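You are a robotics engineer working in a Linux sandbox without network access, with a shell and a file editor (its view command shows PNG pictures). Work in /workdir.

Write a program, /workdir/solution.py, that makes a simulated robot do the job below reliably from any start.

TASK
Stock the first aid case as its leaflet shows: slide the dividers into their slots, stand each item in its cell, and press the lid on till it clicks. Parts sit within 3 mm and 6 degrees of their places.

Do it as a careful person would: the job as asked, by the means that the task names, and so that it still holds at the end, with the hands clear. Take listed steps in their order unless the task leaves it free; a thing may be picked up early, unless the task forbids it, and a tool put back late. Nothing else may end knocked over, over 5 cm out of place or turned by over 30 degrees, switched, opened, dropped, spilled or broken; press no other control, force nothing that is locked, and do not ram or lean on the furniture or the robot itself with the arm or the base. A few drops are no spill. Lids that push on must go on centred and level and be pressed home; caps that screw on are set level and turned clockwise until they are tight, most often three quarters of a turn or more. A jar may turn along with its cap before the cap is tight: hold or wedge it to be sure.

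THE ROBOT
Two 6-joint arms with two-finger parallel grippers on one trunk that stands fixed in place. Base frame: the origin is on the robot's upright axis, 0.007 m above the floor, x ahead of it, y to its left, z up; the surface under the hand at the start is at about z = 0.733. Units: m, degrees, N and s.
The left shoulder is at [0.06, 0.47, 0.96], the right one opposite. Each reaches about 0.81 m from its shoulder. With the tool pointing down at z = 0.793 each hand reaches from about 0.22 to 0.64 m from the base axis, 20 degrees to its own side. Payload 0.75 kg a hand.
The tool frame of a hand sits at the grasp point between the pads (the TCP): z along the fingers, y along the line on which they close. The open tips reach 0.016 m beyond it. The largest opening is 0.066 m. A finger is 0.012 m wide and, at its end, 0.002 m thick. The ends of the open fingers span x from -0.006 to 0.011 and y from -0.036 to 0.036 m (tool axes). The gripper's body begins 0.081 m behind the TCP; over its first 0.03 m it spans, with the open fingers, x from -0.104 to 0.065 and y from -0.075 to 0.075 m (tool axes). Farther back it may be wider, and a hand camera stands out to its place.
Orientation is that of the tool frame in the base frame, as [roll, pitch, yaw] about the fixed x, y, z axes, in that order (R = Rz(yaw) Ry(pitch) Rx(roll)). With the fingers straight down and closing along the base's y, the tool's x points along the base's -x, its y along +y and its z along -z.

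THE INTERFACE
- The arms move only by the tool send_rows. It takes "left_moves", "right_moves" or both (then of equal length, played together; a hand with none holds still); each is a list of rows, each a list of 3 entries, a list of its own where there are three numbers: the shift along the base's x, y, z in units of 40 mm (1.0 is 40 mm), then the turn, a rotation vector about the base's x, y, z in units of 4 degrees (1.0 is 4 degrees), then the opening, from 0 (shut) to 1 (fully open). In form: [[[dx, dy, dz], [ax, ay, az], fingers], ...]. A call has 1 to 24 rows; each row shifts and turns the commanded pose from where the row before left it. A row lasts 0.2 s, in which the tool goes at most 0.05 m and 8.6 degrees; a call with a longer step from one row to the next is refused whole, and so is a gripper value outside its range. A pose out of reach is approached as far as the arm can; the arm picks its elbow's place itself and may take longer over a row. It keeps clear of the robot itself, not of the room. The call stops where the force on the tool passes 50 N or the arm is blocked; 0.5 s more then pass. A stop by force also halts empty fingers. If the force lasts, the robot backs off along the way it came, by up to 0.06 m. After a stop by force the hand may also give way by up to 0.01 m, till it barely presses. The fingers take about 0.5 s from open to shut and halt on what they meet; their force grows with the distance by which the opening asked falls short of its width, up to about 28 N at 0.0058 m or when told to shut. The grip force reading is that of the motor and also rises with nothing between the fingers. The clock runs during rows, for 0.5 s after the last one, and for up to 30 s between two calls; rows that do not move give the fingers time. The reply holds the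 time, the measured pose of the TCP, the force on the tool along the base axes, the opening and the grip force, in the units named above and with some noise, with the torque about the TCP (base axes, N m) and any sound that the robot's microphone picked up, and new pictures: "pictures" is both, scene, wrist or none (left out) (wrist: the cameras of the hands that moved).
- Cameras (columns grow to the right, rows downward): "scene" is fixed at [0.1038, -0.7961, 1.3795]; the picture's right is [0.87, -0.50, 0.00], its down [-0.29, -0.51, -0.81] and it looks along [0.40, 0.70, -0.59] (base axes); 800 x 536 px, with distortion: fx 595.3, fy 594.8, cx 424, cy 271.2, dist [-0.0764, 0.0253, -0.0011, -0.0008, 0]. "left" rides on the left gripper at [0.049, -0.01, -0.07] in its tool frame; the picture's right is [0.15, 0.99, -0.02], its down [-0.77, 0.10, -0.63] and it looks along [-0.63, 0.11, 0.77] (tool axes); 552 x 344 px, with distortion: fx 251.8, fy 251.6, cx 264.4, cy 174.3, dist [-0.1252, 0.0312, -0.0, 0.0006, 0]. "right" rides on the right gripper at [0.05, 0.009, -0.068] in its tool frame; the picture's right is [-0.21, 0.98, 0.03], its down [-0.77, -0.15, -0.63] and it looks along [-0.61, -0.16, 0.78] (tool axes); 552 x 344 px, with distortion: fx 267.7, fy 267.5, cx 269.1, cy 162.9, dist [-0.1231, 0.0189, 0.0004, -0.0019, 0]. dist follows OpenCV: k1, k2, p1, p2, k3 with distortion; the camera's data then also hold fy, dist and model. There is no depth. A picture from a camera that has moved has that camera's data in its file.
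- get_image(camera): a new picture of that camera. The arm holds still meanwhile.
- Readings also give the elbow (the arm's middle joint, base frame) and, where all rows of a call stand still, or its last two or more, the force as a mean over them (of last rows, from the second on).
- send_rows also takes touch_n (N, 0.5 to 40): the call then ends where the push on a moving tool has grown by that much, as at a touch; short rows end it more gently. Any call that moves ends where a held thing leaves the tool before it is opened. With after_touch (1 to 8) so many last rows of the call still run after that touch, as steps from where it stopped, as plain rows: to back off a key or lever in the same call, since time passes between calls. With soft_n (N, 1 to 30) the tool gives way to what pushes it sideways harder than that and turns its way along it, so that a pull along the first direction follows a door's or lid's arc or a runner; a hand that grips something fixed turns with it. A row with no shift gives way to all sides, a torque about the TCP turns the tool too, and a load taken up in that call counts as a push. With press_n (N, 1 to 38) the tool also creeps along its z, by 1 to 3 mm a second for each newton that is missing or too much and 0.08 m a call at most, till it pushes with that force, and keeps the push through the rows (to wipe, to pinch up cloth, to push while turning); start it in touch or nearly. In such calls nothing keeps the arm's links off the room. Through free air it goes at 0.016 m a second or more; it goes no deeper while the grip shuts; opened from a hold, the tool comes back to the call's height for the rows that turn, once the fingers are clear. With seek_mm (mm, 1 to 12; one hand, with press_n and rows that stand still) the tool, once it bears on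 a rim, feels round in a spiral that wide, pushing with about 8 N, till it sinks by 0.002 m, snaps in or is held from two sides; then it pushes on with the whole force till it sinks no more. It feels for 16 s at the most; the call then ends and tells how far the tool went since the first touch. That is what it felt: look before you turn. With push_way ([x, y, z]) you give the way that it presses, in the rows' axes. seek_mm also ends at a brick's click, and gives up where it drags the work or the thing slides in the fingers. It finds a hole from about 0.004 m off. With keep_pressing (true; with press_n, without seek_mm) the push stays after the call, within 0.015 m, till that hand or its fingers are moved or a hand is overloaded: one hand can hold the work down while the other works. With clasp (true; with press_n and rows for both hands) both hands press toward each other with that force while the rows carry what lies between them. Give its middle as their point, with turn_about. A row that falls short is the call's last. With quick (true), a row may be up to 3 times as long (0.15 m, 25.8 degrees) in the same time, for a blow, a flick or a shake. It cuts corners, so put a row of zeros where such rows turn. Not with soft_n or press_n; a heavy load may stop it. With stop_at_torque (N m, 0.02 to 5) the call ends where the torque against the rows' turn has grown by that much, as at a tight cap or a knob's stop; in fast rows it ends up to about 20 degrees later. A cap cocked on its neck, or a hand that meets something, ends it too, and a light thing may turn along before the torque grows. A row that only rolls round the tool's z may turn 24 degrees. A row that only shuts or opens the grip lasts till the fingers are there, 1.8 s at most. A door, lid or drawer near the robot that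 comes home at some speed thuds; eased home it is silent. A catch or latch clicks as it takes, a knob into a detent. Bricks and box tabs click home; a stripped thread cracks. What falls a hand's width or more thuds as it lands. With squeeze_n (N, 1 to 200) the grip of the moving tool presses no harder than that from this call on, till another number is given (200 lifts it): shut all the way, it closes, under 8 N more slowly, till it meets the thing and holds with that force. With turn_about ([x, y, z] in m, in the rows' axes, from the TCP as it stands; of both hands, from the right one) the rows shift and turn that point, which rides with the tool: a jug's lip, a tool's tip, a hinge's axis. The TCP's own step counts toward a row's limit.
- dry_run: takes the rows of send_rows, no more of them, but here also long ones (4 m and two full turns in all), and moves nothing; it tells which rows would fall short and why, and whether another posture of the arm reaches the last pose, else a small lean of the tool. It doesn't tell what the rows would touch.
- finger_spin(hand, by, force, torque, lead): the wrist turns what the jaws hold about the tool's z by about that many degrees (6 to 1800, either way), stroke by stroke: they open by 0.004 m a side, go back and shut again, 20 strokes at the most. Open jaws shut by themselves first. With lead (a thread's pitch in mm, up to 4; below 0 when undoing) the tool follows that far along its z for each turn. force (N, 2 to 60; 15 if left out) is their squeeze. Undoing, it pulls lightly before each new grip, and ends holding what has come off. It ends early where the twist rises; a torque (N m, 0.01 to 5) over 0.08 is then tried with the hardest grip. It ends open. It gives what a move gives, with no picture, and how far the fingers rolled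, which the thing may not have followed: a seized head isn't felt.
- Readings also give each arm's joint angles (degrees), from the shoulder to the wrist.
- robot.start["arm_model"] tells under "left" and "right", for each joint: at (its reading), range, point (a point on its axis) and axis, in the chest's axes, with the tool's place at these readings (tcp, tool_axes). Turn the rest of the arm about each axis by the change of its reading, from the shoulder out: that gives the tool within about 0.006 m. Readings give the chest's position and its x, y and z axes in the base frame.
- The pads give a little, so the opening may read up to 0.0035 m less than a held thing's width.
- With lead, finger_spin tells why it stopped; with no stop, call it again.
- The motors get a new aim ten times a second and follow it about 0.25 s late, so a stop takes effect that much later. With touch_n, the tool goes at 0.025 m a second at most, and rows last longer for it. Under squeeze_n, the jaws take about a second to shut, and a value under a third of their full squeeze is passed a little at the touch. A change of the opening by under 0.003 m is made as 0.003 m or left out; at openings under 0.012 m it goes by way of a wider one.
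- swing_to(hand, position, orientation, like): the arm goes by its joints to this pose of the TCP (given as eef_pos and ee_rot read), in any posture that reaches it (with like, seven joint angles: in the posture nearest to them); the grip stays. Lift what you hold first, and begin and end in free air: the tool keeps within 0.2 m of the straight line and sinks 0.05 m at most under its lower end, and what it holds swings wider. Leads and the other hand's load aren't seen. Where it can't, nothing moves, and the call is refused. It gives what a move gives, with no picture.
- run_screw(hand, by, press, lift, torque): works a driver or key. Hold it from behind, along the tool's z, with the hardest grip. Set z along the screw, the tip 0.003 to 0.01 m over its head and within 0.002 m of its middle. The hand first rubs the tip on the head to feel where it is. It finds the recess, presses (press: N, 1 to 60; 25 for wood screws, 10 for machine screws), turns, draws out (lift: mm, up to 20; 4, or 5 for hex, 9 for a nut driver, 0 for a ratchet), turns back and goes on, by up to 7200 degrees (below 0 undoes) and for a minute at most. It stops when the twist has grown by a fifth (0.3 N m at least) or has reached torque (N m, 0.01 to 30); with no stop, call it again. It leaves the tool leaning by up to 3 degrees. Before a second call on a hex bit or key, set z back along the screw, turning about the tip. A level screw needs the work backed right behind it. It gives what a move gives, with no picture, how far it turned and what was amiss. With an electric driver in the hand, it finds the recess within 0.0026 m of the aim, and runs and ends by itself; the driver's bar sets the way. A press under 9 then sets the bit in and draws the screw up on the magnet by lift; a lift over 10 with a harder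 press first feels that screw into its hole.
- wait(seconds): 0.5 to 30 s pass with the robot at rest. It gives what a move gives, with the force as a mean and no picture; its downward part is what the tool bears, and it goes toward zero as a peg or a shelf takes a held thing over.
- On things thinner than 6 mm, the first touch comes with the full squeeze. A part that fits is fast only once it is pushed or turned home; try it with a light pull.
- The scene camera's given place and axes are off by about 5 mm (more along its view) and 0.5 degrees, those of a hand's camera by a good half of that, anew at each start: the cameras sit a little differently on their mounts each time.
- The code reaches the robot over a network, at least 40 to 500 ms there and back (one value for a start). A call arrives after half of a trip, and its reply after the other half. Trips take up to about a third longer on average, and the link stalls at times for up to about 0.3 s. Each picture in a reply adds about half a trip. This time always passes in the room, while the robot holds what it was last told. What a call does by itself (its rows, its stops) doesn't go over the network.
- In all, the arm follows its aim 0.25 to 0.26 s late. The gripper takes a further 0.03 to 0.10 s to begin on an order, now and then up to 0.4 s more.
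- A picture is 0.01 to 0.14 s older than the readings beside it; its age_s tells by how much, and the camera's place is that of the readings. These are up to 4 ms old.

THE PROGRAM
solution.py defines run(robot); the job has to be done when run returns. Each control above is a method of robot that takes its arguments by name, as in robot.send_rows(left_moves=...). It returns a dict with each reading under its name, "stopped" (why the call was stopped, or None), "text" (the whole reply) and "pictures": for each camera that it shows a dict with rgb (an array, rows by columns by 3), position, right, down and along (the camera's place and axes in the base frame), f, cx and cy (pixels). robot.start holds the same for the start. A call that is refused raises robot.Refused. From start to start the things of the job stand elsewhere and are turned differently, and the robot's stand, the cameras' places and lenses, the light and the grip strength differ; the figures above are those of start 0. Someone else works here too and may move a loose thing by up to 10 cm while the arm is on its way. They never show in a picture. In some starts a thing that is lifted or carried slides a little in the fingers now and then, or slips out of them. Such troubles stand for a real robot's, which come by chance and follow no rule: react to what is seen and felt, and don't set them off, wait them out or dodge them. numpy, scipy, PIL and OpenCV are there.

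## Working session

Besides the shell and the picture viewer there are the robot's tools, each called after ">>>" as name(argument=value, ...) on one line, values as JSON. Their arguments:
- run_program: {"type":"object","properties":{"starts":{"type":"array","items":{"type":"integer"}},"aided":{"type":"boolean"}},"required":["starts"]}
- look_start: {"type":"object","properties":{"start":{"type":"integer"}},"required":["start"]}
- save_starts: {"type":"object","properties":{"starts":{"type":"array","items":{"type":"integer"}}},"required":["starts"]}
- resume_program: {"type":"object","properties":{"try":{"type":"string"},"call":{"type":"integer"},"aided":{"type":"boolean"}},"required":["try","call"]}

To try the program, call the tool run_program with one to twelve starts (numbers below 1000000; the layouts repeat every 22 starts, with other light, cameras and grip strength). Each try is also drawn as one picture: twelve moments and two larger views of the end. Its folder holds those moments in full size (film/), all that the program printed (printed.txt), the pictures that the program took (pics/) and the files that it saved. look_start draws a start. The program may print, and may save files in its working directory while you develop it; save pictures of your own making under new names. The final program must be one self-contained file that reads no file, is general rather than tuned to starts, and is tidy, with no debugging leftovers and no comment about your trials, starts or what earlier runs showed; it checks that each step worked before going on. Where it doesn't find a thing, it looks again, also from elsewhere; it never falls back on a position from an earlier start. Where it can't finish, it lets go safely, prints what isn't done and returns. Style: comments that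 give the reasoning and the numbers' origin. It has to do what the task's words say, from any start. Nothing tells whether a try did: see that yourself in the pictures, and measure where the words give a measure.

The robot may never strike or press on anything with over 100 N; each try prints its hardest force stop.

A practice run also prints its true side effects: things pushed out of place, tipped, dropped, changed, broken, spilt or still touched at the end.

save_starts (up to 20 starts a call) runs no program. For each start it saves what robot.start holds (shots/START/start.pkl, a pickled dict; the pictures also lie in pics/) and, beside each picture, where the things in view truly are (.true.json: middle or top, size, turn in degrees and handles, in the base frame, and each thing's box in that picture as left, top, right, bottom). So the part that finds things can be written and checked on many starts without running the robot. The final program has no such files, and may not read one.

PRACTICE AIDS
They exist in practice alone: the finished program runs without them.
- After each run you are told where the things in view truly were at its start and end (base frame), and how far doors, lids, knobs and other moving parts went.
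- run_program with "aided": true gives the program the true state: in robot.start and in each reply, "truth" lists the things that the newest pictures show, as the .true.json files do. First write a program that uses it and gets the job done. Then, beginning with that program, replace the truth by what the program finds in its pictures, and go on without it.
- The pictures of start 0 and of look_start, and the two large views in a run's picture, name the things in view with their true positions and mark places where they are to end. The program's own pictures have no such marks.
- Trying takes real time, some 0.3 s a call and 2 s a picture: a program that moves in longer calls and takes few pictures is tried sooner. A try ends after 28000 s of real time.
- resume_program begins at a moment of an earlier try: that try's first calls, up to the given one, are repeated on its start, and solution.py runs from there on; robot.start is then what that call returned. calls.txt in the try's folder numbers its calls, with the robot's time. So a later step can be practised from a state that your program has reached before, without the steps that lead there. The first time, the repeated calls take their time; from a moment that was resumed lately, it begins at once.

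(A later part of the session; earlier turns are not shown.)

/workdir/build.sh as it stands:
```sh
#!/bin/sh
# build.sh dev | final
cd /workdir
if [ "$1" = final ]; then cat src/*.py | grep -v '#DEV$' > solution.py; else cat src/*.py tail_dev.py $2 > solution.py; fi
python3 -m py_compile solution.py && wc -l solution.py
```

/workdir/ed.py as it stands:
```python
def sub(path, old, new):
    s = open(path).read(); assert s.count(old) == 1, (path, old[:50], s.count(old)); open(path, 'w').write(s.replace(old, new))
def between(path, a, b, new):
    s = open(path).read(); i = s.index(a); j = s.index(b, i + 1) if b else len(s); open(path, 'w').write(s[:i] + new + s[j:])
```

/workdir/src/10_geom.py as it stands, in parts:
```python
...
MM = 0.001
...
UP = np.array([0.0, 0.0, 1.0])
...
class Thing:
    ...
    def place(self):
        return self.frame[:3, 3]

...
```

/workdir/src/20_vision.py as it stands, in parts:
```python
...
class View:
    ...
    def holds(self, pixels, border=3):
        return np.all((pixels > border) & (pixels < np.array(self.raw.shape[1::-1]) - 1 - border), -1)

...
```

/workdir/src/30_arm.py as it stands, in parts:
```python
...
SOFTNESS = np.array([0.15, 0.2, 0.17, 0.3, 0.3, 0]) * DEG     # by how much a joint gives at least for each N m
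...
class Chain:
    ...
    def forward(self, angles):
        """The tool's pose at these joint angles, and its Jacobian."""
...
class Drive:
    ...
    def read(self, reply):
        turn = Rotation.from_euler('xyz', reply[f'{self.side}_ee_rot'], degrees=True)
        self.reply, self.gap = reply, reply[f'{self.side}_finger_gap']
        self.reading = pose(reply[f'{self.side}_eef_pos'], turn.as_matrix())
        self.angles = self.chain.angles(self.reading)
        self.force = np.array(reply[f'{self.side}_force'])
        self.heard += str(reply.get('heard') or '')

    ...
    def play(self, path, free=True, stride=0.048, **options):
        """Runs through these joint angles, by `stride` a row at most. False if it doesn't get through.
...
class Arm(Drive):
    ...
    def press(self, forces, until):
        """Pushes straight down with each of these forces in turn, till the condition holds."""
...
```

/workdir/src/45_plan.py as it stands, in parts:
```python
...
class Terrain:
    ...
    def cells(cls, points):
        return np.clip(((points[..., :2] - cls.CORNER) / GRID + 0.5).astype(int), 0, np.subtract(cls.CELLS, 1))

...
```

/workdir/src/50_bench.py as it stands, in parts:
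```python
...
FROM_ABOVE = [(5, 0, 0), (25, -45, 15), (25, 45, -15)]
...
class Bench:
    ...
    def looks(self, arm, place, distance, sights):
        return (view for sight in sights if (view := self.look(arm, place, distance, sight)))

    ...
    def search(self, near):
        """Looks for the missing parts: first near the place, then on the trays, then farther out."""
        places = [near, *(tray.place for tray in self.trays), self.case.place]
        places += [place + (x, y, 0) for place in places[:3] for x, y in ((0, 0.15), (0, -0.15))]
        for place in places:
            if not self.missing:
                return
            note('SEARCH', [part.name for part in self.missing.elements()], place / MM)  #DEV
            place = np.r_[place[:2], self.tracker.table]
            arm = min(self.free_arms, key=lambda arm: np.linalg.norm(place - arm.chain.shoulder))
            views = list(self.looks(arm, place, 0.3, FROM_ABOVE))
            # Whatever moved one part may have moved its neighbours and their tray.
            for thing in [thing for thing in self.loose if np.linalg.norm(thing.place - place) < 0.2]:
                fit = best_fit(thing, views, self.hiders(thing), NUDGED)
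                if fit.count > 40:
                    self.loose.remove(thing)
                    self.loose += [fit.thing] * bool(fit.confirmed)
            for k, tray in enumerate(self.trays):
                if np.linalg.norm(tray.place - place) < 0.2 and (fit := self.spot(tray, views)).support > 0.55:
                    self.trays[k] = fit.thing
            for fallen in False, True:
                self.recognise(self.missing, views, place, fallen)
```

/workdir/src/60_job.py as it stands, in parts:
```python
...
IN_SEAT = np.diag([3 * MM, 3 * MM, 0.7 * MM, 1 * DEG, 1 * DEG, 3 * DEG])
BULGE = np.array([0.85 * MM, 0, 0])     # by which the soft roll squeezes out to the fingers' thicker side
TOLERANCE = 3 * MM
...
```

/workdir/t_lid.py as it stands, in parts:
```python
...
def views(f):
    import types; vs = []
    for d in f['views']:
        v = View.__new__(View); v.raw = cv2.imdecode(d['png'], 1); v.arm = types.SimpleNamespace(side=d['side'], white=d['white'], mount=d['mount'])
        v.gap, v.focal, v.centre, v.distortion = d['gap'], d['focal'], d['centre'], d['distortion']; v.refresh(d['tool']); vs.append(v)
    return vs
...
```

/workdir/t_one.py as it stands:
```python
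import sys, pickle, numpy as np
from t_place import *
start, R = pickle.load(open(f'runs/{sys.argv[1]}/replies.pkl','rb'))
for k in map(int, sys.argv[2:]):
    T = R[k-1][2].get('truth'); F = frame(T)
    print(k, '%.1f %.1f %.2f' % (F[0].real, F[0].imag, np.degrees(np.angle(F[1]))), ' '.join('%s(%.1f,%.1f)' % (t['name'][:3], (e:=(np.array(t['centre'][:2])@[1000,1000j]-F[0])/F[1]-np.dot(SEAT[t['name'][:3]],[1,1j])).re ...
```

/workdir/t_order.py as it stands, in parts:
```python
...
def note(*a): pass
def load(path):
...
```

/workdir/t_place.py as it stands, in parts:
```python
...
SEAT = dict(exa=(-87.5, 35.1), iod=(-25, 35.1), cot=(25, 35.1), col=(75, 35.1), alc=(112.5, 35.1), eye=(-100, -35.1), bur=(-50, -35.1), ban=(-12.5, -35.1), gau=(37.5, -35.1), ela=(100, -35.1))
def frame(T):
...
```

```bash
cd /workdir && cat t_press.py | head -30; python3 - <<'EOF'
import pickle, numpy as np
from t_place import *
for run in ('048_start168','048_start171','047_start161'):
    start, R = pickle.load(open(f'runs/{run}/replies.pkl','rb')); print(run); F0=None
    for k in range(len(R)-15,len(R)-2):
        n,a,r=R[k]; T=r.get('truth'); F=frame(T); F0=F0 or F
        e=[(np.array(t['centre'][:2])@[1000,1000j]-F[0])/F[1]-np.dot(SEAT['ela'],[1,1j]) for t in T if t['name'][:3]=='ela'][0]
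        print(k+1, len(a['right_moves']), (np.array(r['right_eef_pos'])*1000).round(1), np.round(r['right_force']).astype(int), 'case %.1f %.1f %.1f'%((F[0]-F0[0]).real,(F[0]-F0[0]).imag,np.degrees(np.angle(F[1]/F0[1]))), 'ela %.1f %.1f'%(e.real,e.imag), r.get('heard') or '')
EOF
```

```text
"""t_press.py RUNS: lid steps: radial/tangential/vertical force reading and tool shift"""
import sys, glob, pickle, re, numpy as np
for pat in sys.argv[1:]:
  for d in sorted(glob.glob(f'/workdir/runs/{pat}*')):
    try: log = open(d + '/log.txt').read(); start, R = pickle.load(open(d + '/replies.pkl', 'rb'))
    except Exception: continue
    off = int(m[1]) if (m := re.search(r'restored \S+ (\d+)', log)) else 0
    ks = [int(k) - off for k in re.findall(r'(\d+) +press', log)]
    if not ks: continue
    s = 'left' if 'left_moves' in R[ks[-1] - 1][1] else 'right'; p0 = np.array(R[ks[0] - 2][2][s + '_eef_pos']); u = (p0[:2] - [.06, .47 if s == 'left' else -.47]) @ [1, 1j]; o = ''
    for k in [ks[0] - 1] + ks:
        r = R[k - 1][2]; f = np.array(r[s + '_force']); p = (np.array(r[s + '_eef_pos']) - p0) * 1000; F, P = f[:2] @ [1, 1j] / u * abs(u), p[:2] @ [1, 1j] / u * abs(u)
        o += ' | F%.0f,%.0f,%.0f' % (F.real, F.imag, f[2]) + (' d%.1f,%.1f,%.1f' % (P.real, P.imag, p[2]) if k >= ks[0] else '')
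    print(d.split('/')[-1][:3], d.split('start')[-1], s[0], 'r%.2f' % abs(u), o[:170])
048_start168
551 3 [408.5  13.8 905.6] [0 2 0] case 0.0 0.0 0.0 ela -0.0 -0.5 
552 5 [408.2  14.5 883.9] [1 2 1] case 0.0 0.0 0.0 ela -0.0 -0.5 
553 5 [402.6   8.6 869.5] [12 19 -6] case 0.0 0.0 0.0 ela -0.0 -0.5 
554 4 [402.8   9.2 860.6] [0 1 1] case 0.0 0.0 0.0 ela -0.0 -0.5 
555 4 [406.6  12.5 859.5] [-10 -16  -3] case 0.0 0.0 0.0 ela -0.0 -0.5 
556 5 [409.9  15.4 850.2] [-11 -17   0] case 0.3 0.1 -0.1 ela -0.2 -0.6 
557 4 [409.9  15.5 849.7] [ 7 12  5] case 0.4 0.1 -0.1 ela -0.3 -0.5 
558 3 [410.8  17.6 849.8] [ -9 -16   2] case 1.5 2.1 0.3 ela -1.4 -2.4 
559 15 [411.2  16.6 848.4] [ 9 14 25] case 1.5 2.4 0.3 ela -0.6 -1.6 snap
560 8 [410.5  17.1 848.3] [ 0  2 -3] case 1.4 2.2 0.4 ela -0.4 -2.4 
561 1 [410.8  17.  848.4] [ 0  0 -3] case 1.4 2.2 0.4 ela -0.4 -2.4 
562 7 [410.7  18.2 888.1] [ 4  7 -4] case 1.4 2.2 0.4 ela -0.4 -2.4 
563 24 [ 317.1 -410.3 1032. ] [10  2  2] case 1.4 2.2 0.4 ela -0.4 -2.4 
048_start171
503 3 [421.7  12.8 900.2] [13 20 -3] case 0.0 0.0 0.0 ela 0.7 0.3 
504 6 [421.4  13.1 876.3] [-1 -2  2] case 0.0 0.0 0.0 ela 0.7 0.3 
505 5 [414.9   8.5 862.8] [12 16 -5] case 0.0 0.0 0.0 ela 0.7 0.3 
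506 5 [414.8   8.4 852.1] [2 3 1] case 0.0 0.0 0.0 ela 0.7 0.3 
507 4 [417.8  12.4 851.1] [-10 -16  -2] case 0.0 0.0 0.0 ela 0.7 0.3 
508 6 [421.8  15.8 843.7] [-11 -15   1] case 0.4 0.2 0.0 ela 0.4 -0.1 
509 4 [421.9  16.6 842.7] [ 5 10  9] case 0.4 0.2 0.0 ela 0.4 -0.1 
510 5 [423.4  19.  843.4] [-12 -18   0] case 1.8 2.6 0.3 ela 0.4 -2.0 
511 17 [423.1  18.8 841.9] [ 6  8 25] case 2.0 2.8 0.4 ela 0.2 -2.4 snap
512 8 [422.4  18.1 842.1] [-3 -5 -4] case 1.5 1.9 0.6 ela -0.7 -2.1 
513 1 [422.9  18.8 842.4] [ 1  1 -2] case 1.5 2.0 0.5 ela -0.7 -2.1 
514 7 [423.1  18.2 880.8] [ 2  2 -6] case 1.5 2.0 0.5 ela -0.7 -2.1 
515 24 [ 316.9 -407.5 1036.6] [8 2 2] case 1.5 2.0 0.5 ela -0.7 -2.1 
047_start161
490 6 [386.6  31.  866.7] [-1  2  2] case 0.0 0.0 0.0 ela 0.1 0.1 
491 6 [386.   28.4 865.9] [0 2 1] case 0.0 0.0 0.0 ela 0.1 0.1 
492 5 [386.1  28.8 856.5] [0 2 1] case 0.0 0.0 0.0 ela 0.1 0.1 
493 4 [389.1  34.  852.9] [ -9 -19  -2] case 0.2 0.7 -0.1 ela -0.2 -0.4 
494 6 [392.4  37.7 845.8] [ -8 -19  -1] case 0.6 1.6 -0.0 ela 0.4 -0.5 
495 4 [391.4  36.6 844.9] [ 8 17 -4] case 0.6 1.6 -0.0 ela 0.4 -0.5 
496 9 [393.5  39.3 844.5] [ -6 -14  13] case 1.8 3.6 0.0 ela -0.9 -1.3 
497 8 [393.9  38.5 844.5] [-4 -9 22] case 1.8 3.6 0.0 ela -0.7 -0.3 
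498 6 [393.4  38.  843.7] [ 0  1 27] case 1.8 3.6 0.0 ela -0.7 -0.3 snap
499 9 [392.7  38.5 843.4] [-2 -5 -6] case 1.6 3.6 -0.0 ela -0.8 -1.3 
500 1 [393.9  39.1 845.1] [ 0  0 -5] case 1.6 3.6 -0.0 ela -0.8 -1.3 
501 7 [394.2  39.6 881.2] [ 4  7 -6] case 1.6 3.6 -0.0 ela -0.8 -1.3 
502 24 [ 312.3 -388.1 1030.1] [10  3  2] case 1.6 3.6 -0.0 ela -0.8 -1.3 
```

```bash
cd /workdir && sed -n '/^class Drive/,/^class Arm/p' src/30_arm.py; python3 t_press.py 047 048
```

```text
class Drive:
    """Sends an arm along poses, leading each joint by what friction and weight hold it back.

    That lag is learned from every free move, as the sum of: the offset between the robot's
    commanded pose and the one kept here (6), a dead band in each joint (6), a dead band that
    grows with the joint's load (6), a sag that does so (6), and what a held weight (1) adds to these.
    """

    def __init__(self, robot, side):
        self.robot, self.side, self.chain = robot, side, Chain(robot.start, side)
        self.heard = ''
        self.read(robot.start)
        self.command, self.opening, self.way = self.reading, OPEN, np.zeros(6)
        self.lag = Estimate(
            np.r_[0, 0, -4 * MM, DEG * np.array([0, .7, 0, .12, .35, .22, .12, .1, .15,
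                                                 0, .6, .4, 0, 0, 0, 0, 1.8, 1.6, 0, 0, 0]), 0],
            np.r_[[3 * MM] * 3, DEG * np.repeat([.5, .08, .3, .4], [3, 6, 6, 6]), 0])

    def read(self, reply):
        turn = Rotation.from_euler('xyz', reply[f'{self.side}_ee_rot'], degrees=True)
        self.reply, self.gap = reply, reply[f'{self.side}_finger_gap']
        self.reading = pose(reply[f'{self.side}_eef_pos'], turn.as_matrix())
        self.angles = self.chain.angles(self.reading)
        self.force = np.array(reply[f'{self.side}_force'])
        self.heard += str(reply.get('heard') or '')

    def lead(self, angles):
        """The command that brings the arm to these angles, and how it changes with the lag's numbers."""
        tool, jacobian = self.chain.forward(angles)
        lever = jacobian.T @ np.r_[UP, np.cross(-0.15 * tool[:3, 2], UP)]    # of the hand's weight
        laden = (lever + 0.27 * self.way * np.abs(lever)) * 0.45 * DEG       # for each newton
        joints = np.c_[np.diag(self.way), np.diag(self.way * np.abs(lever)), np.diag(lever), laden]
        shift, turn, lags = np.split(self.lag.mean, [3, 6])
        return (pose(shift) @ self.chain.forward(angles + joints @ lags)[0] @ pose(turn=turn),
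                np.c_[linalg.block_diag(np.eye(3), tool[:3, :3]), jacobian @ joints])

    def play(self, path, free=True, stride=0.048, **options):
        """Runs through these joint angles, by `stride` a row at most. False if it doesn't get through.

        A move that isn't `free` may meet something, so nothing is learned from it.
        """
        before = angles = self.angles
        steps = []
        for wanted in np.clip(np.reshape(path, (-1, 6)), *JOINT_LIMITS.T):
            self.way = np.clip(self.way + (wanted - angles) / (0.03 * DEG), -1, 1)
            angles = wanted
            command = self.lead(wanted)[0]
            step, self.command = step_to(self.command, command), command
            parts = 1 + int(max(np.linalg.norm(step[:3]) / stride, np.linalg.norm(step[3:]) / (8.3 * DEG)))
            steps += [step / parts] * parts
        # A last row at rest lets the arm arrive before the picture is taken.
        rows = [[(step[:3] / 0.04).tolist(), (step[3:] / (4 * DEG)).tolist(), self.opening / OPEN]
                for step in steps + [np.zeros(6)]]
        pictures = options.pop('pictures', 'none')
        while rows:
            batch, rows = rows[:24], rows[24:]
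            try:
                self.read(self.robot.send_rows(**{f'{self.side}_moves': batch}, **options,
                                               pictures='none' if rows else pictures))
            except self.robot.Refused as refusal:
                raise Stuck(f'the robot refused a move ({refusal})') from None
            if self.reply['stopped'] or 'out of reach' in self.reply['text']:
                note('SHORT', self.angles / DEG, self.reply['text'].partition('out of reach')[2][35:110])  #DEV
                self.rebase()
                return False
        if free:
            self.learn(moved=((self.angles - before) * self.way > 0.06 * DEG)
                       | (np.abs(self.angles - before) > 3 * DEG))
        return True

    def learn(self, moved):
        """Each call ends some 0.6 mm and 0.2 degrees off; a joint that stuck tells little."""
        command, terms = self.lead(self.angles)
        sticking = self.chain.forward(self.angles)[1] * np.where(moved, 0.1, [.15, .8, .4, .2, .2, .2]) * DEG
        noise = np.diag(spread(0.6 * MM, 0.2 * DEG) ** 2) + sticking @ sticking.T
        miss = step_to(command, self.command)
        self.lag.loosen(slice(0, 6), spread(0.1 * MM, 0.02 * DEG))
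        if self.lag.surprise(terms, miss, noise) > 9: note('LAG %.0f' % self.lag.surprise(terms, miss, noise), mmdeg(miss), self.angles / DEG)  #DEV
        if self.lag.surprise(terms, miss, noise) > 12:      # not friction: the commanded pose has jumped
            self.lag.loosen(slice(0, 6), spread(3 * MM, 0.7 * DEG))
        else:
            self.lag.update(terms, miss, noise)

    def bear(self, weight):
        """Expects a load of very roughly so many newtons from now on."""
        self.lag.covariance[-1] = self.lag.covariance[:, -1] = 0
        self.lag.mean[-1], self.lag.covariance[-1, -1] = weight, weight ** 2

    def rebase(self):
        """After a stop the robot's commanded pose is the measured one."""
        self.command = self.reading
        self.lag.loosen(slice(0, 6), spread(5 * MM, 1 * DEG))


class Arm(Drive):
047 150 r r0.60  | F-2,-1,7 | F4,0,8 d-0.2,-0.2,-0.1 | F-9,0,18 d-0.4,-0.7,-1.0
047 160 r r0.61  | F3,-1,6 | F-4,-0,8 d0.1,0.0,-0.1 | F4,1,18 d-0.2,-0.2,-0.5 | F-8,0,27 d-0.3,0.1,-1.6
047 161 r r0.61  | F19,3,-4 | F-15,-2,13 d3.4,-0.3,-0.4 | F-10,-1,22 d3.0,-1.1,-0.4 | F1,0,27 d2.3,-0.9,-1.2
047 162 r r0.62  | F2,-0,8 | F2,-1,9 d0.0,0.0,0.1 | F-13,1,19 d-0.7,-0.4,-0.9
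047 163 r r0.60  | F18,2,-2 | F-21,0,12 d1.3,-0.1,-0.6 | F-1,1,25 d0.2,0.0,-1.7
047 164 r r0.59  | F-14,-1,2 | F12,1,14 d-0.7,-0.3,-0.5 | F-10,0,16 d-0.5,-0.3,-0.6 | F14,1,26 d-0.7,-0.1,-3.5
047 165 r r0.59  | F-12,2,2 | F7,-0,12 d-0.4,0.0,-0.3 | F1,-1,17 d-0.3,0.1,-1.1
047 166 r r0.64  | F-3,-1,-5 | F1,1,16 d0.1,0.1,-1.3 | F-8,-3,21 d0.1,0.1,-1.3 | F-2,-2,26 d0.6,-0.0,-2.1
048 167 r r0.65  | F13,3,-7 | F-5,0,14 d0.2,-1.3,-5.6
048 168 r r0.60  | F14,1,5 | F-19,-2,2 d2.2,0.5,0.1 | F17,1,25 d1.7,-0.4,-1.3
048 169 r r0.61  | F2,0,8 | F-16,1,6 d0.0,0.0,0.0 | F-2,-0,20 d-1.1,0.0,-1.3
048 170 r r0.60  | F14,1,-1 | F-13,-0,16 d0.4,0.0,-1.2 | F-19,0,21 d-1.3,-0.2,-2.0
048 171 r r0.61  | F11,2,9 | F-22,-1,0 d2.8,0.2,0.7 | F10,-0,25 d2.5,0.4,-0.8
048 172 r r0.60  | F-5,-1,6 | F4,0,8 d-0.1,-0.6,-0.7 | F-0,0,18 d-0.5,-0.6,-0.8 | F-6,-0,25 d-0.4,-0.5,-1.9
048 173 r r0.58  | F-14,0,4 | F22,-1,13 d-0.8,-0.6,-1.3
048 174 r r0.63  | F-9,-0,4 | F0,-0,12 d-0.5,0.2,-0.3 | F5,0,18 d-0.4,0.4,-1.3
```

```bash
cd /workdir && python3 - <<'EOF'
from ed import *
between('src/30_arm.py', "    def press(self, forces, until):", "            note('   press'", '''    def press(self, forces, until):
        """Pushes straight down with each of these forces in turn, till the condition holds."""
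        angles, borne = self.angles.copy(), np.zeros(3)
        for force in forces:
            angles += SOFTNESS * (self.chain.forward(self.angles)[1][:3].T @ (borne - force * UP))
            if until() or not self.play(angles, free=False, stride=4 * MM):
                break
            borne = self.force * [0.6, 0.6, 1]      # sideways, much of the reading is friction
''')
EOF
./build.sh dev; sed -n 1,48p src/10_geom.py; grep -n "#" src/10_geom.py src/15_models.py src/20_vision.py src/40_case.py src/42_leaflet.py | grep -v "#DEV\|# ---" | cut -d: -f3- | sed 's/.*#/#/' | cut -c1-130
```

```text
2208 solution.py
import collections
import contextlib
import copy
import functools
import itertools

import cv2
import numpy as np
from scipy import linalg, ndimage, optimize
from scipy.sparse import csgraph
from scipy.spatial import ConvexHull
from scipy.spatial.transform import Rotation

MM = 0.001
DEG = np.pi / 180
UP = np.array([0.0, 0.0, 1.0])
OPEN = 66 * MM


class Stuck(Exception):
    """The job can't be finished."""


class Mishap(Stuck):
    """A step went wrong, but may be tried again."""


# ----------------------------------------------------------------------------
# Poses (4 x 4 matrices) and solids
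# ----------------------------------------------------------------------------

def pose(place=(0, 0, 0), turn=(0, 0, 0)):
    """The pose with this origin and this rotation (a rotation vector or a matrix)."""
    out = np.eye(4)
    turn = np.asarray(turn, float)
    out[:3, :3] = turn if turn.ndim == 2 else cv2.Rodrigues(turn)[0]
    out[:3, 3] = place
    return out


def upright(x, y, z, yaw=0.0):
    return pose((x, y, z), (0, 0, yaw))


def inverse(frame):
    return pose(-frame[:3, :3].T @ frame[:3, 3], frame[:3, :3].T)


# Poses (4 x 4 matrices) and solids
# the shape by which it is spotted from above
# The hand and the kit. Sizes are in mm, as measured on them with the hands' cameras.
# Each part's origin is in the middle of its foot.
# fingers down, the hand's camera toward the robot
# the middle of the fingers' ends, in the tool's frame
# The gripper's rail, motor and spare bracket, each with some 4 mm added for safety.
# in its own frame
# that the arms stand on
# by which the fingers are wider apart than what they go round
# by how much it is narrower in the fingers
# Fingers that lean sideways need more room on their way down.
# each row of the case is ten units long, with slots between them
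# from the spine's middle to a row's
# heights in the case
# the rows; the near one lies along the wall with the label
# inside
# end walls
# spine
# wall, flange
# on the case's flange
# roughly
# the leaflet leans back; y runs up the sheet
# its drawing of the stocked case from above
# Till they have been seen, things may stand anywhere round the case, and the leaflet behind it.
# The items' colours in print, over the mean red, green and blue of the whole drawing.
# Seeing: known shapes are matched to the pictures' edges; colour only tells them apart
# Hue and its leeway (degrees), least and most saturation, with the case's white as neutral.
# darker than the background, and than white
# of the maps seen from above
# the lens model holds only a little beyond the corners
# An edge shows where the colour changes or the surface bends, unless another lies too near.
# pixels per step
# Neighbours err alike, so a view counts as 40 points at most, good to half a pixel.
# The case, which also serves as the target that both arms are calibrated on
# for each seat that is filled, the part as it sits in the case
# it has been moved
# The leaflet
# The fingers sink into the soft roll, so they wouldn't pass its neighbour: it is the first item to go in.
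```

```bash
cd /workdir && python3 - <<'EOF'
from ed import *
s = open('src/10_geom.py').read()
open('src/10_geom.py','w').write('''"""Stocks the first aid case as its leaflet shows: the dividers, then the items, then the lid.

The arms are soft and their readings are some millimetres and degrees off, which is more than the parts
allow. So everything is located by matching its shape to the edges in the hands' pictures, and each fine
move is aimed from a close picture that shows the fingers, the part and its goal together.

1. Views of the case from all round calibrate each arm; then the leaflet is read and the parts are found.
2. The case is slid to where the arms reach all of its cells.
3. Each part is picked up, measured in the fingers, put in, and checked in fresh views. What has been
   moved or has slipped is searched for, and what sits badly is put in anew.
4. After a last check of all items the lid is pressed on till its click is heard.
"""

''' + s)
sub('src/50_bench.py', """            views = list(self.looks(arm, place, 0.3, FROM_ABOVE))
            # Whatever""", """            if not (views := list(self.looks(arm, place, 0.3, FROM_ABOVE))):
                continue
            # Whatever""")
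EOF
./build.sh dev; sed -n '/^class Scan/,$p' src/20_vision.py | head -30
```

```text
2222 solution.py
class Scan:
    """Looks for shapes in a square of the table, in the views redrawn as from above.

    A thing's top edges fall on each other in all views when these are drawn at the edges' height.
    """

    def __init__(self, views, middle, half_width):
        self.views, self.levels = views, {}
        steps = np.arange(-half_width, half_width, GRID)
        self.places = np.stack(np.meshgrid(middle[0] + steps, middle[1] + steps, indexing='ij'), -1)

    def level(self, height):
        """Each view at that height with its share in each cell, and the edges' mean orientation."""
        key = round(height / (2 * MM))
        if key not in self.levels:
            points = np.dstack([self.places, np.full(self.places.shape[:2], key * 2 * MM)])
            images, shown = zip(*(view.rectified(points) for view in self.views))
            shares = (np.array(shown) / (np.sum(shown, 0) + 0.4)).astype(np.float32)
            edges = 0
            for image, share in zip(images, shares):
                smooth = cv2.GaussianBlur(np.log(image + 25), (0, 0), 0.7)
                slope = cv2.Sobel(smooth, -1, 0, 1) + 1j * cv2.Sobel(smooth, -1, 1, 0)
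                edges = edges + share * (slope ** 2).sum(2) / ((np.abs(slope) ** 2).sum(2) + 0.1)
            self.levels[key] = images, shares, cv2.GaussianBlur(np.dstack([edges.real, edges.imag]), (0, 0), 0.8)
        return self.levels[key]

    @staticmethod
    def summed(image, offsets, weights):
        """For each cell, the weighted sum of the image at these offsets (complex) from it."""
        cells = np.round(np.array([offsets.real, offsets.imag]) / GRID).astype(int)
```

>>> run_program(starts=[175,177,178,181,188,189], aided=true)

```text
start 175: the program ran to its end; ended at 1302 s after 572 calls; force stops 0; side effects: none; picture: runs/049_start175/film.png
truly, at the start (base frame, m): first aid case middle [0.478, 0.18, 0.764], turned -90.0 degrees; case divider middle [0.358, -0.052, 0.772], turned 97.0 degrees; case divider middle [0.381, -0.098, 0.772], turned -71.0 degrees; case divider middle [0.362, -0.164, 0.772], turned 83.0 degrees; case divider middle [0.383, -0.242, 0.772], turned -82.0 degrees; case divider middle [0.425, -0.043, 0.772], turned 98.0 degrees; case divider middle [0.434, -0.106, 0.772], turned 97.0 degrees; case divider middle [0.444, -0.18, 0.772], turned 107.0 degrees; case divider middle [0.453, -0.245, 0.772], turned 108.0 degrees; eye wash bottle middle [0.28, 0.399, 0.784], turned -25.0 degrees; burn gel jar middle [0.263, 0.456, 0.778], turned 57.0 degrees; bandage strip box middle [0.366, 0.36, 0.783], turned -82.0 degrees; gauze pad box middle [0.431, 0.562, 0.779], turned -135.0 degrees; elastic bandage middle [0.263, 0.519, 0.777]; exam glove box middle [0.447, 0.496, 0.781], turned -152.0 degrees; iodine bottle middle [0.371, 0.505, 0.785], turned -86.0 degrees
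truly, at the end (base frame, m): first aid case middle [0.383, 0.088, 0.764], turned 12.0 degrees; case divider middle [0.326, 0.111, 0.774], turned 12.0 degrees; case divider middle [0.316, 0.038, 0.774], turned 12.0 degrees; case divider middle [0.424, 0.133, 0.774], turned -167.0 degrees; case divider middle [0.391, 0.053, 0.774], turned 12.0 degrees; case divider middle [0.375, 0.121, 0.774], turned -168.0 degrees; case divider middle [0.366, 0.048, 0.774], turned -168.0 degrees; case divider middle [0.473, 0.144, 0.774], turned -167.0 degrees; case divider middle [0.464, 0.07, 0.774], turned -168.0 degrees; eye wash bottle middle [0.293, 0.032, 0.786], turned 34.0 degrees; burn gel jar middle [0.342, 0.042, 0.78], turned 37.0 degrees; bandage strip box middle [0.379, 0.051, 0.785], turned 11.0 degrees; gauze pad box middle [0.427, 0.06, 0.781], turned -168.0 degrees; elastic bandage middle [0.49, 0.075, 0.779]; exam glove box middle [0.29, 0.104, 0.783], turned -168.0 degrees; iodine bottle middle [0.352, 0.117, 0.787], turned -10.0 degrees
The case is stocked and its lid has clicked home.
calls 572 cpu 108

start 177: the program ran to its end; ended at 1356 s after 518 calls; force stops 0; side effects: none; picture: runs/049_start177/film.png
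truly, at the start (base frame, m): first aid case middle [0.57, 0.122, 0.762], turned -92.0 degrees; case divider middle [0.451, -0.14, 0.77], turned 96.0 degrees; case divider middle [0.449, -0.166, 0.77], turned 86.0 degrees; case divider middle [0.461, -0.231, 0.77], turned 91.0 degrees; case divider middle [0.454, -0.275, 0.77], turned 107.0 degrees; case divider middle [0.497, -0.115, 0.77], turned 76.0 degrees; case divider middle [0.525, -0.19, 0.77], turned 96.0 degrees; case divider middle [0.517, -0.25, 0.77], turned 99.0 degrees; case divider middle [0.509, -0.313, 0.77], turned 77.0 degrees; eye wash bottle middle [0.414, 0.307, 0.782], turned 93.0 degrees; burn gel jar middle [0.464, 0.512, 0.776], turned 8.0 degrees; bandage strip box middle [0.59, 0.335, 0.781], turned 110.0 degrees; gauze pad box middle [0.579, 0.403, 0.777], turned -169.0 degrees; elastic bandage middle [0.48, 0.444, 0.775]; exam glove box middle [0.551, 0.527, 0.779], turned 168.0 degrees; iodine bottle middle [0.483, 0.375, 0.783], turned 132.0 degrees
truly, at the end (base frame, m): first aid case middle [0.458, 0.037, 0.762], turned 6.0 degrees; case divider middle [0.462, 0.001, 0.772], turned -174.0 degrees; case divider middle [0.536, 0.009, 0.772], turned -174.0 degrees; case divider middle [0.404, 0.066, 0.772], turned -174.0 degrees; case divider middle [0.437, -0.001, 0.772], turned -174.0 degrees; case divider middle [0.454, 0.071, 0.772], turned -174.0 degrees; case divider middle [0.387, -0.006, 0.772], turned -174.0 degrees; case divider middle [0.554, 0.082, 0.772], turned -174.0 degrees; case divider middle [0.504, 0.076, 0.772], turned -174.0 degrees; eye wash bottle middle [0.36, -0.008, 0.784], turned 98.0 degrees; burn gel jar middle [0.412, -0.004, 0.778], turned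 -20.0 degrees; bandage strip box middle [0.449, 0.0, 0.783], turned 6.0 degrees; gauze pad box middle [0.497, 0.005, 0.779], turned -174.0 degrees; elastic bandage middle [0.56, 0.012, 0.777]; exam glove box middle [0.367, 0.062, 0.781], turned -174.0 degrees; iodine bottle middle [0.43, 0.07, 0.785], turned 167.0 degrees
The case is stocked and its lid has clicked home.
calls 518 cpu 99

start 178: the program ran to its end; ended at 1309 s after 531 calls; force stops 0; side effects: none; picture: runs/049_start178/film.png
truly, at the start (base frame, m): first aid case middle [0.566, 0.146, 0.768], turned -77.0 degrees; case divider middle [0.454, -0.133, 0.776], turned 89.0 degrees; case divider middle [0.454, -0.171, 0.776], turned 95.0 degrees; case divider middle [0.488, -0.215, 0.776], turned 114.0 degrees; case divider middle [0.516, -0.286, 0.776], turned 108.0 degrees; case divider middle [0.518, -0.094, 0.776], turned -72.0 degrees; case divider middle [0.531, -0.153, 0.776], turned 90.0 degrees; case divider middle [0.553, -0.203, 0.776], turned 112.0 degrees; case divider middle [0.574, -0.303, 0.776], turned 122.0 degrees; eye wash bottle middle [0.41, 0.567, 0.787], turned 116.0 degrees; burn gel jar middle [0.33, 0.521, 0.781], turned 116.0 degrees; bandage strip box middle [0.518, 0.387, 0.786], turned -88.0 degrees; gauze pad box middle [0.475, 0.563, 0.782], turned -104.0 degrees; elastic bandage middle [0.41, 0.472, 0.78]; exam glove box middle [0.509, 0.474, 0.784], turned -51.0 degrees; iodine bottle middle [0.347, 0.458, 0.788], turned 177.0 degrees
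truly, at the end (base frame, m): first aid case middle [0.451, 0.048, 0.768], turned 13.0 degrees; case divider middle [0.394, 0.071, 0.778], turned -167.0 degrees; case divider middle [0.491, 0.094, 0.778], turned -167.0 degrees; case divider middle [0.386, -0.002, 0.778], turned -167.0 degrees; case divider middle [0.459, 0.015, 0.778], turned -167.0 degrees; case divider middle [0.54, 0.106, 0.778], turned 13.0 degrees; case divider middle [0.443, 0.083, 0.778], turned -167.0 degrees; case divider middle [0.434, 0.009, 0.778], turned -167.0 degrees; case divider middle [0.532, 0.032, 0.778], turned -167.0 degrees; eye wash bottle middle [0.361, -0.009, 0.79], turned 86.0 degrees; burn gel jar middle [0.41, 0.002, 0.784], turned 86.0 degrees; bandage strip box middle [0.445, 0.011, 0.789], turned -166.0 degrees; gauze pad box middle [0.495, 0.022, 0.785], turned 13.0 degrees; elastic bandage middle [0.559, 0.037, 0.783]; exam glove box middle [0.358, 0.062, 0.787], turned 13.0 degrees; iodine bottle middle [0.419, 0.077, 0.791], turned -123.0 degrees
The case is stocked and its lid has clicked home.
calls 531 cpu 109

start 181: the program ran to its end; ended at 1304 s after 532 calls; force stops 0; side effects: none; picture: runs/049_start181/film.png
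truly, at the start (base frame, m): first aid case middle [0.589, -0.019, 0.76], turned -103.0 degrees; case divider middle [0.376, -0.16, 0.768], turned 73.0 degrees; case divider middle [0.361, -0.253, 0.768], turned 67.0 degrees; case divider middle [0.327, -0.321, 0.768], turned 62.0 degrees; case divider middle [0.311, -0.34, 0.768], turned 66.0 degrees; case divider middle [0.454, -0.193, 0.768], turned 63.0 degrees; case divider middle [0.408, -0.237, 0.768], turned 87.0 degrees; case divider middle [0.417, -0.303, 0.768], turned 78.0 degrees; case divider middle [0.375, -0.369, 0.768], turned 80.0 degrees; eye wash bottle middle [0.527, 0.411, 0.78], turned 34.0 degrees; burn gel jar middle [0.516, 0.359, 0.774], turned -78.0 degrees; bandage strip box middle [0.57, 0.213, 0.779], turned 81.0 degrees; gauze pad box middle [0.662, 0.381, 0.775], turned 77.0 degrees; elastic bandage middle [0.488, 0.25, 0.773]; exam glove box middle [0.663, 0.299, 0.777], turned -18.0 degrees; iodine bottle middle [0.594, 0.437, 0.781], turned -174.0 degrees
truly, at the end (base frame, m): first aid case middle [0.453, 0.015, 0.76], turned -19.0 degrees; case divider middle [0.465, 0.048, 0.77], turned 160.0 degrees; case divider middle [0.512, 0.031, 0.77], turned 161.0 degrees; case divider middle [0.442, -0.018, 0.77], turned 161.0 degrees; case divider middle [0.512, -0.043, 0.77], turned 161.0 degrees; case divider middle [0.417, 0.064, 0.77], turned 161.0 degrees; case divider middle [0.559, 0.014, 0.77], turned 161.0 degrees; case divider middle [0.371, 0.007, 0.77], turned 161.0 degrees; case divider middle [0.418, -0.01, 0.77], turned 161.0 degrees; eye wash bottle middle [0.347, 0.015, 0.782], turned -77.0 degrees; burn gel jar middle [0.395, -0.002, 0.776], turned -113.0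 degrees; bandage strip box middle [0.429, -0.015, 0.781], turned 161.0 degrees; gauze pad box middle [0.477, -0.032, 0.777], turned -20.0 degrees; elastic bandage middle [0.536, -0.051, 0.775]; exam glove box middle [0.382, 0.078, 0.779], turned -19.0 degrees; iodine bottle middle [0.442, 0.056, 0.783], turned 151.0 degrees
The case is stocked and its lid has clicked home.
calls 532 cpu 109

start 188: the program ran to its end; ended at 1255 s after 491 calls; force stops 0; side effects: none; picture: runs/049_start188/film.png
truly, at the start (base frame, m): first aid case middle [0.533, 0.135, 0.767], turned -82.0 degrees; case divider middle [0.4, -0.086, 0.775], turned 91.0 degrees; case divider middle [0.4, -0.137, 0.775], turned 93.0 degrees; case divider middle [0.395, -0.205, 0.775], turned 96.0 degrees; case divider middle [0.393, -0.263, 0.775], turned 99.0 degrees; case divider middle [0.454, -0.073, 0.775], turned 87.0 degrees; case divider middle [0.477, -0.157, 0.775], turned 92.0 degrees; case divider middle [0.474, -0.237, 0.775], turned 72.0 degrees; case divider middle [0.456, -0.296, 0.775], turned 83.0 degrees; eye wash bottle middle [0.434, 0.376, 0.787], turned -126.0 degrees; burn gel jar middle [0.464, 0.523, 0.781], turned 114.0 degrees; bandage strip box middle [0.542, 0.363, 0.786], turned -102.0 degrees; gauze pad box middle [0.529, 0.544, 0.782], turned 144.0 degrees; elastic bandage middle [0.368, 0.33, 0.781]; exam glove box middle [0.526, 0.43, 0.784], turned 102.0 degrees; iodine bottle middle [0.433, 0.478, 0.788], turned 38.0 degrees
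truly, at the end (base frame, m): first aid case middle [0.432, 0.058, 0.767], turned 2.0 degrees; case divider middle [0.38, 0.091, 0.777], turned -178.0 degrees; case divider middle [0.48, 0.095, 0.777], turned -177.0 degrees; case divider middle [0.408, 0.022, 0.777], turned -178.0 degrees; case divider middle [0.508, 0.026, 0.777], turned -178.0 degrees; case divider middle [0.43, 0.093, 0.777], turned -178.0 degrees; case divider middle [0.53, 0.097, 0.777], turned -178.0 degrees; case divider middle [0.358, 0.019, 0.777], turned -178.0 degrees; case divider middle [0.433, 0.023, 0.777], turned -178.0 degrees; eye wash bottle middle [0.332, 0.019, 0.789], turned -140.0 degrees; burn gel jar middle [0.383, 0.02, 0.783], turned 54.0 degrees; bandage strip box middle [0.419, 0.021, 0.788], turned -177.0 degrees; gauze pad box middle [0.471, 0.024, 0.784], turned -177.0 degrees; elastic bandage middle [0.532, 0.027, 0.782]; exam glove box middle [0.342, 0.089, 0.786], turned -177.0 degrees; iodine bottle middle [0.406, 0.092, 0.79], turned -5.0 degrees
The case is stocked and its lid has clicked home.
calls 491 cpu 98

start 189: the program ran to its end; ended at 1224 s after 478 calls; force stops 0; side effects: none; picture: runs/049_start189/film.png
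truly, at the start (base frame, m): first aid case middle [0.492, 0.231, 0.758], turned -68.0 degrees; case divider middle [0.379, -0.034, 0.765], turned 112.0 degrees; case divider middle [0.363, -0.072, 0.765], turned 103.0 degrees; case divider middle [0.372, -0.132, 0.765], turned 95.0 degrees; case divider middle [0.407, -0.194, 0.765], turned 79.0 degrees; case divider middle [0.425, -0.004, 0.765], turned 88.0 degrees; case divider middle [0.449, -0.093, 0.765], turned 101.0 degrees; case divider middle [0.464, -0.154, 0.765], turned 111.0 degrees; case divider middle [0.453, -0.229, 0.765], turned -90.0 degrees; eye wash bottle middle [0.279, 0.474, 0.777], turned -136.0 degrees; burn gel jar middle [0.262, 0.57, 0.771], turned -137.0 degrees; bandage strip box middle [0.403, 0.398, 0.776], turned 103.0 degrees; gauze pad box middle [0.437, 0.487, 0.772], turned 8.0 degrees; elastic bandage middle [0.371, 0.471, 0.771]; exam glove box middle [0.424, 0.604, 0.774], turned 94.0 degrees; iodine bottle middle [0.33, 0.578, 0.778], turned 101.0 degrees
truly, at the end (base frame, m): first aid case middle [0.381, 0.102, 0.758], turned 11.0 degrees; case divider middle [0.374, 0.135, 0.767], turned -169.0 degrees; case divider middle [0.423, 0.146, 0.767], turned -169.0 degrees; case divider middle [0.472, 0.156, 0.767], turned -169.0 degrees; case divider middle [0.364, 0.062, 0.767], turned -169.0 degrees; case divider middle [0.325, 0.126, 0.767], turned 11.0 degrees; case divider middle [0.314, 0.053, 0.767], turned -169.0 degrees; case divider middle [0.388, 0.067, 0.767], turned -169.0 degrees; case divider middle [0.462, 0.082, 0.767], turned 11.0 degrees; eye wash bottle middle [0.29, 0.047, 0.779], turned -142.0 degrees; burn gel jar middle [0.339, 0.058,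 0.773], turned -169.0 degrees; bandage strip box middle [0.376, 0.065, 0.778], turned -169.0 degrees; gauze pad box middle [0.425, 0.074, 0.774], turned 11.0 degrees; elastic bandage middle [0.488, 0.086, 0.772]; exam glove box middle [0.288, 0.119, 0.776], turned 11.0 degrees; iodine bottle middle [0.351, 0.131, 0.78], turned 145.0 degrees
The case is stocked and its lid has clicked home.
calls 478 cpu 99
```

```bash
cd /workdir; python3 t_lidshift.py 049 2>&1 | tail -12; python3 t_press.py 049; python3 sm.py 049 2>&1 | grep -v " SEAT \|FINAL\|in hand" | cut -c1-110 | head -50
```

```text
049_start175 case 0.3 mean (-0.4,0.2) most ela (-0.7,0.3) end ela 2.1 fails 0
049_start177 case 0.8 mean (0.2,-0.2) most bur (0.5,-0.7) end eye 2.2 fails 0
049_start178 case 0.0 mean (0.1,-0.2) most ela (1.0,-0.2) end ela 2.9 fails 0
049_start181 case 0.2 mean (0.1,0.2) most exa (0.1,0.2) end gau 1.2 fails 0
049_start188 case 0.1 mean (0.0,-0.1) most eye (0.0,-0.2) end ban 2.0 fails 0
049_start189 case 0.0 mean (-0.0,-0.1) most exa (-0.2,-1.0) end ela 2.2 fails 0
049 175 r r0.65  | F8,3,7 | F-13,-3,14 d0.2,0.0,0.0 | F-12,-1,19 d-0.0,-0.1,0.1 | F2,1,31 d-0.6,0.0,-1.0
049 177 r r0.64  | F12,-3,8 | F-13,1,12 d-0.2,-0.1,-0.1 | F10,-1,22 d-0.2,-0.2,-0.4 | F-6,0,26 d-0.2,-0.3,-0.4 | F3,-0,33 d-0.7,-0.3,-1.4
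049 178 r r0.65  | F10,-3,11 | F-5,1,14 d-0.3,-0.1,-0.2 | F-0,-0,21 d-0.5,-0.1,-0.3 | F15,-2,31 d-0.4,-0.0,-1.3
049 181 r r0.63  | F-1,1,6 | F0,-1,12 d-0.1,0.2,-0.5 | F-1,0,20 d-0.6,0.0,-0.8 | F-7,-1,24 d-0.7,0.3,-2.0
049 188 r r0.65  | F4,1,7 | F-3,0,13 d-0.1,0.2,-0.9
049 189 r r0.65  | F3,1,4 | F4,1,12 d0.1,-0.2,-0.3 | F-1,0,19 d0.2,-0.3,-0.7 | F3,1,28 d-0.0,-0.6,-1.0 | F-12,-2,31 d-0.7,-0.3,-5.5
== 049_start175
  294 UNSEATED elastic bandage | elastic b l c1.1 L10
  336 UNSEATED exam glove box | exam glov l c1.3 L0
  494 UNSEATED bandage strip box | bandage s l c0.5 L0
== 049_start177
  34 surprise 6.8 | 
  35 surprise 9.4 | 
  36 surprise 7.9 | 
  78 fit before s0.49 c0.70 n174 | divider r c4.0 L45
  385 UNSEATED alcohol wipe box | alcohol w l c2.2 L21
== 049_start178
  415 SHIFTED | bandage s l c1.4 L10
  432 UNSEATED bandage strip box | bandage s l c1.4 L10
  451 UNSEATED bandage strip box | bandage s l c2.1 L12
== 049_start181
  38 surprise 9.4 | 
  377 UNSEATED alcohol wipe box | alcohol w l c5.2 L41
  462 UNSEATED bandage strip box | bandage s l c1.7 L10
== 049_start188
== 049_start189
  369 fit before s0.47 c0.92 n152 | eye wash  l c0.6 L5
```

```bash
cd /workdir && python3 t_place.py 048 049 2>&1 | tail -1 && python3 - <<'EOF'
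import pickle, numpy as np
np.set_printoptions(precision=1, suppress=True)
P = pickle.load(open('/workdir/place.pkl','rb'))
def ax(c, p):
    u = p['yaxis']/abs(p['yaxis']); r = c/u*1j; return np.array([-r.real, r.imag])
for p in P:
    if p['name']!='ela': continue
    print(p['run'][-3:], 'L%3.0f g%.0f'%(p['lean'], p.get('gap',0)), 'true', ax(p['true'],p), 'miss', ax(p['miss'],p), 'rel', ax(p['true']-p['before'],p), 'seen', *[ax(s[:2]@[1,1j],p) for s in p['seen']])
EOF
grep "SEAT elastic" runs/049_start178/log.txt | cut -c1-90; python3 t_one.py 049_start178 300 400 500 531; ls runs/049_start178 | grep after | sed -n 17,22p
```

```text
111
167 L  5 g30 true [-0.2 -0.7] miss [-0.2 -0.3] rel [0.3 1. ] seen [ 0.3 -1.8] [ 0.9 -1.5]
168 L 29 g31 true [-0.1 -0.3] miss [0.4 0.3] rel [-0.  0.] seen [ 0.6 -1.6] [ 1.1 -1.6] [ 0.6 -1. ]
169 L-18 g31 true [ 0.3 -0.6] miss [0.4 0.3] rel [-0. -0.] seen [-0.7 -0.6] [-1.3 -0.5]
170 L-15 g30 true [-0.6 -0.2] miss [0.4 0. ] rel [-0. -0.] seen [-2.4  1.3] [-1.6  0.9] [-1.5  0.5]
171 L 31 g32 true [-0.2  0.6] miss [-0.4 -0.1] rel [-0.2 -1.4] seen [-0.4 -0.6] [-0.2 -0.3]
172 L  8 g30 true [-1.  -0.3] miss [0.4 0.1] rel [-0.  0.] seen [-0.6  0.6] [0.  0.4]
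173 L 40 g25 true [-1.3  1.1] miss [-0.   0.6] rel [-0.  0.] seen [0.2 1.5] [-0.8  1.5] [-1.1  1.4]
174 L  3 g26 true [0.3 0. ] miss [0.3 0.7] rel [ 0.3 -1. ] seen [ 0.  -0.6] [-0.3 -0.3]
175 L-13 g30 true [-1.4 -2.9] miss [-1.1 -2. ] rel [-0.1 -1. ] seen [-1.7 -2.1] [-1.3 -2.6] [-1.8 -2.6]
175 L 13 g23 true [-2.8 -0.6] miss [ 0.2 -0.4] rel [-0.2  1. ] seen [-2.1 -0.1] [-1.4 -0.5]
177 L 29 g25 true [ 1.3 -1. ] miss [ 0.4 -0.4] rel [ 0.9 -0.4] seen [ 1.3 -0.7] [ 1.2 -0.7]
178 L 25 g28 true [-1.9  0.1] miss [-0.5  0. ] rel [-0.  0.] seen [-0.6  0.6] [0.  0.7] [0.4 0.5]
181 L 39 g27 true [0.1 0.6] miss [0.2 0.3] rel [-0.  0.] seen [-0.1  0.7] [0.7 1. ]
188 L 23 g26 true [ 0.9 -0.3] miss [0.4 0.9] rel [-0.4 -0.9] seen [0.7 0.3] [1.2 0.2]
189 L  5 g28 true [-2.2 -0.4] miss [-0.2  0.5] rel [-0.  0.] seen [-1.2 -0.2] [-0.3 -0.1]
265    SEAT elastic bandage [ 0.8  0.3  0.7 -2.1 -1.4 -5. ] s0.70 c0.98
266    SEAT elastic bandage [ 0.3  0.6  1.6 -2.7 -1.  -1.3] s0.69 c0.98
267    SEAT elastic bandage [-0.1  0.6  1.8 -3.  -0.7 -1. ] s0.72 c0.97
495    SEAT elastic bandage [ 1.3  0.6 -0.1 -0.9 -1.4 -0.5] s0.70 c0.94
496    SEAT elastic bandage [ 2.  -0.  -0.3 -2.  -1.9 -1. ] s0.73 c0.97
300 450.8 48.5 13.30 eye(179.6,549.1) bur(41.2,522.7) gau(104.5,530.2) ela(1.7,-0.8) exa(0.3,-0.6) iod(0.4,-1.0) cot(-28.1,294.0)
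400 450.8 48.5 13.30 eye(-0.6,-0.2) bur(-0.4,-0.8) gau(104.5,530.2) ela(1.7,-0.8) exa(0.3,-0.6) iod(0.7,-0.0) cot(-0.8,0.8)
500 450.8 48.5 13.30 eye(-0.6,-0.2) bur(-0.4,-0.8) ban(-1.5,0.9) gau(-0.5,-0.9) ela(1.7,-0.8) exa(0.3,-0.6) iod(0.7,-0.0)
531 450.8 48.5 13.30 eye(-0.6,-0.2) bur(-0.4,-0.8) ban(-1.7,-0.1) gau(-0.5,-0.9) ela(2.7,-1.0) exa(0.3,-0.6) iod(0.7,-0.0)
d183_109_after.jpg
d183_110_after.jpg
d202_118_after.jpg
d203_120_after.jpg
d203_121_after.jpg
d224_129_after.jpg
```

```bash
cd /workdir && sed -i 's/BULGE = np.array(\[0.85 \* MM/BULGE = np.array([0.65 * MM/' src/60_job.py && ./build.sh final && grep -n "note(\|show(\|DEV\|open(\|pickle\|truth" solution.py | head; awk 'length>120' solution.py | wc -l; python3 - <<'EOF'
import ast,re,collections
s=open('/workdir/solution.py').read(); t=ast.parse(s)
words=collections.Counter(re.findall(r'\w+',s))
names=[n.name for n in ast.walk(t) if isinstance(n,(ast.FunctionDef,ast.ClassDef))]+[x.id for n in t.body if isinstance(n,ast.Assign) for g in n.targets for x in ast.walk(g) if isinstance(x,ast.Name)]+[a.asname or a.name for n in t.body if isinstance(n,(ast.Import,ast.ImportFrom)) for a in n.names]+[n.attr for n in ast.walk(t) if isinstance(n,ast.Attribute) and isinstance(n.ctx,ast.Store)]
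print('unused:',sorted({n for n in names if words[n]<2}))
loads={n.attr for n in ast.walk(t) if isinstance(n,ast.Attribute) and isinstance(n.ctx,ast.Load)}
print('attrs never read:',sorted({n.attr for n in ast.walk(t) if isinstance(n,ast.Attribute) and isinstance(n.ctx,ast.Store)}-loads))
for f in ast.walk(t):
    if isinstance(f,ast.FunctionDef):
        st={n.id for n in ast.walk(f) if isinstance(n,ast.Name) and isinstance(n.ctx,ast.Store)}|{a.arg for a in f.args.args}; ld={n.id for n in ast.walk(f) if isinstance(n,ast.Name) and isinstance(n.ctx,ast.Load)}
        if st-ld-{'_','self'}: print(f.name, st-ld)
EOF
```

```text
2058 solution.py
0
unused: ['optimize']
attrs never read: []
```

```bash
cd /workdir && grep -ln "optimize" *.py | head -5; sed -i 's/from scipy import linalg, ndimage, optimize/from scipy import linalg, ndimage/' src/10_geom.py && ./build.sh final && cp solution.py final_v2.py
```

```text
ev.py
fing.py
fitcase.py
fitfinger.py
solution.py
2058 solution.py
```

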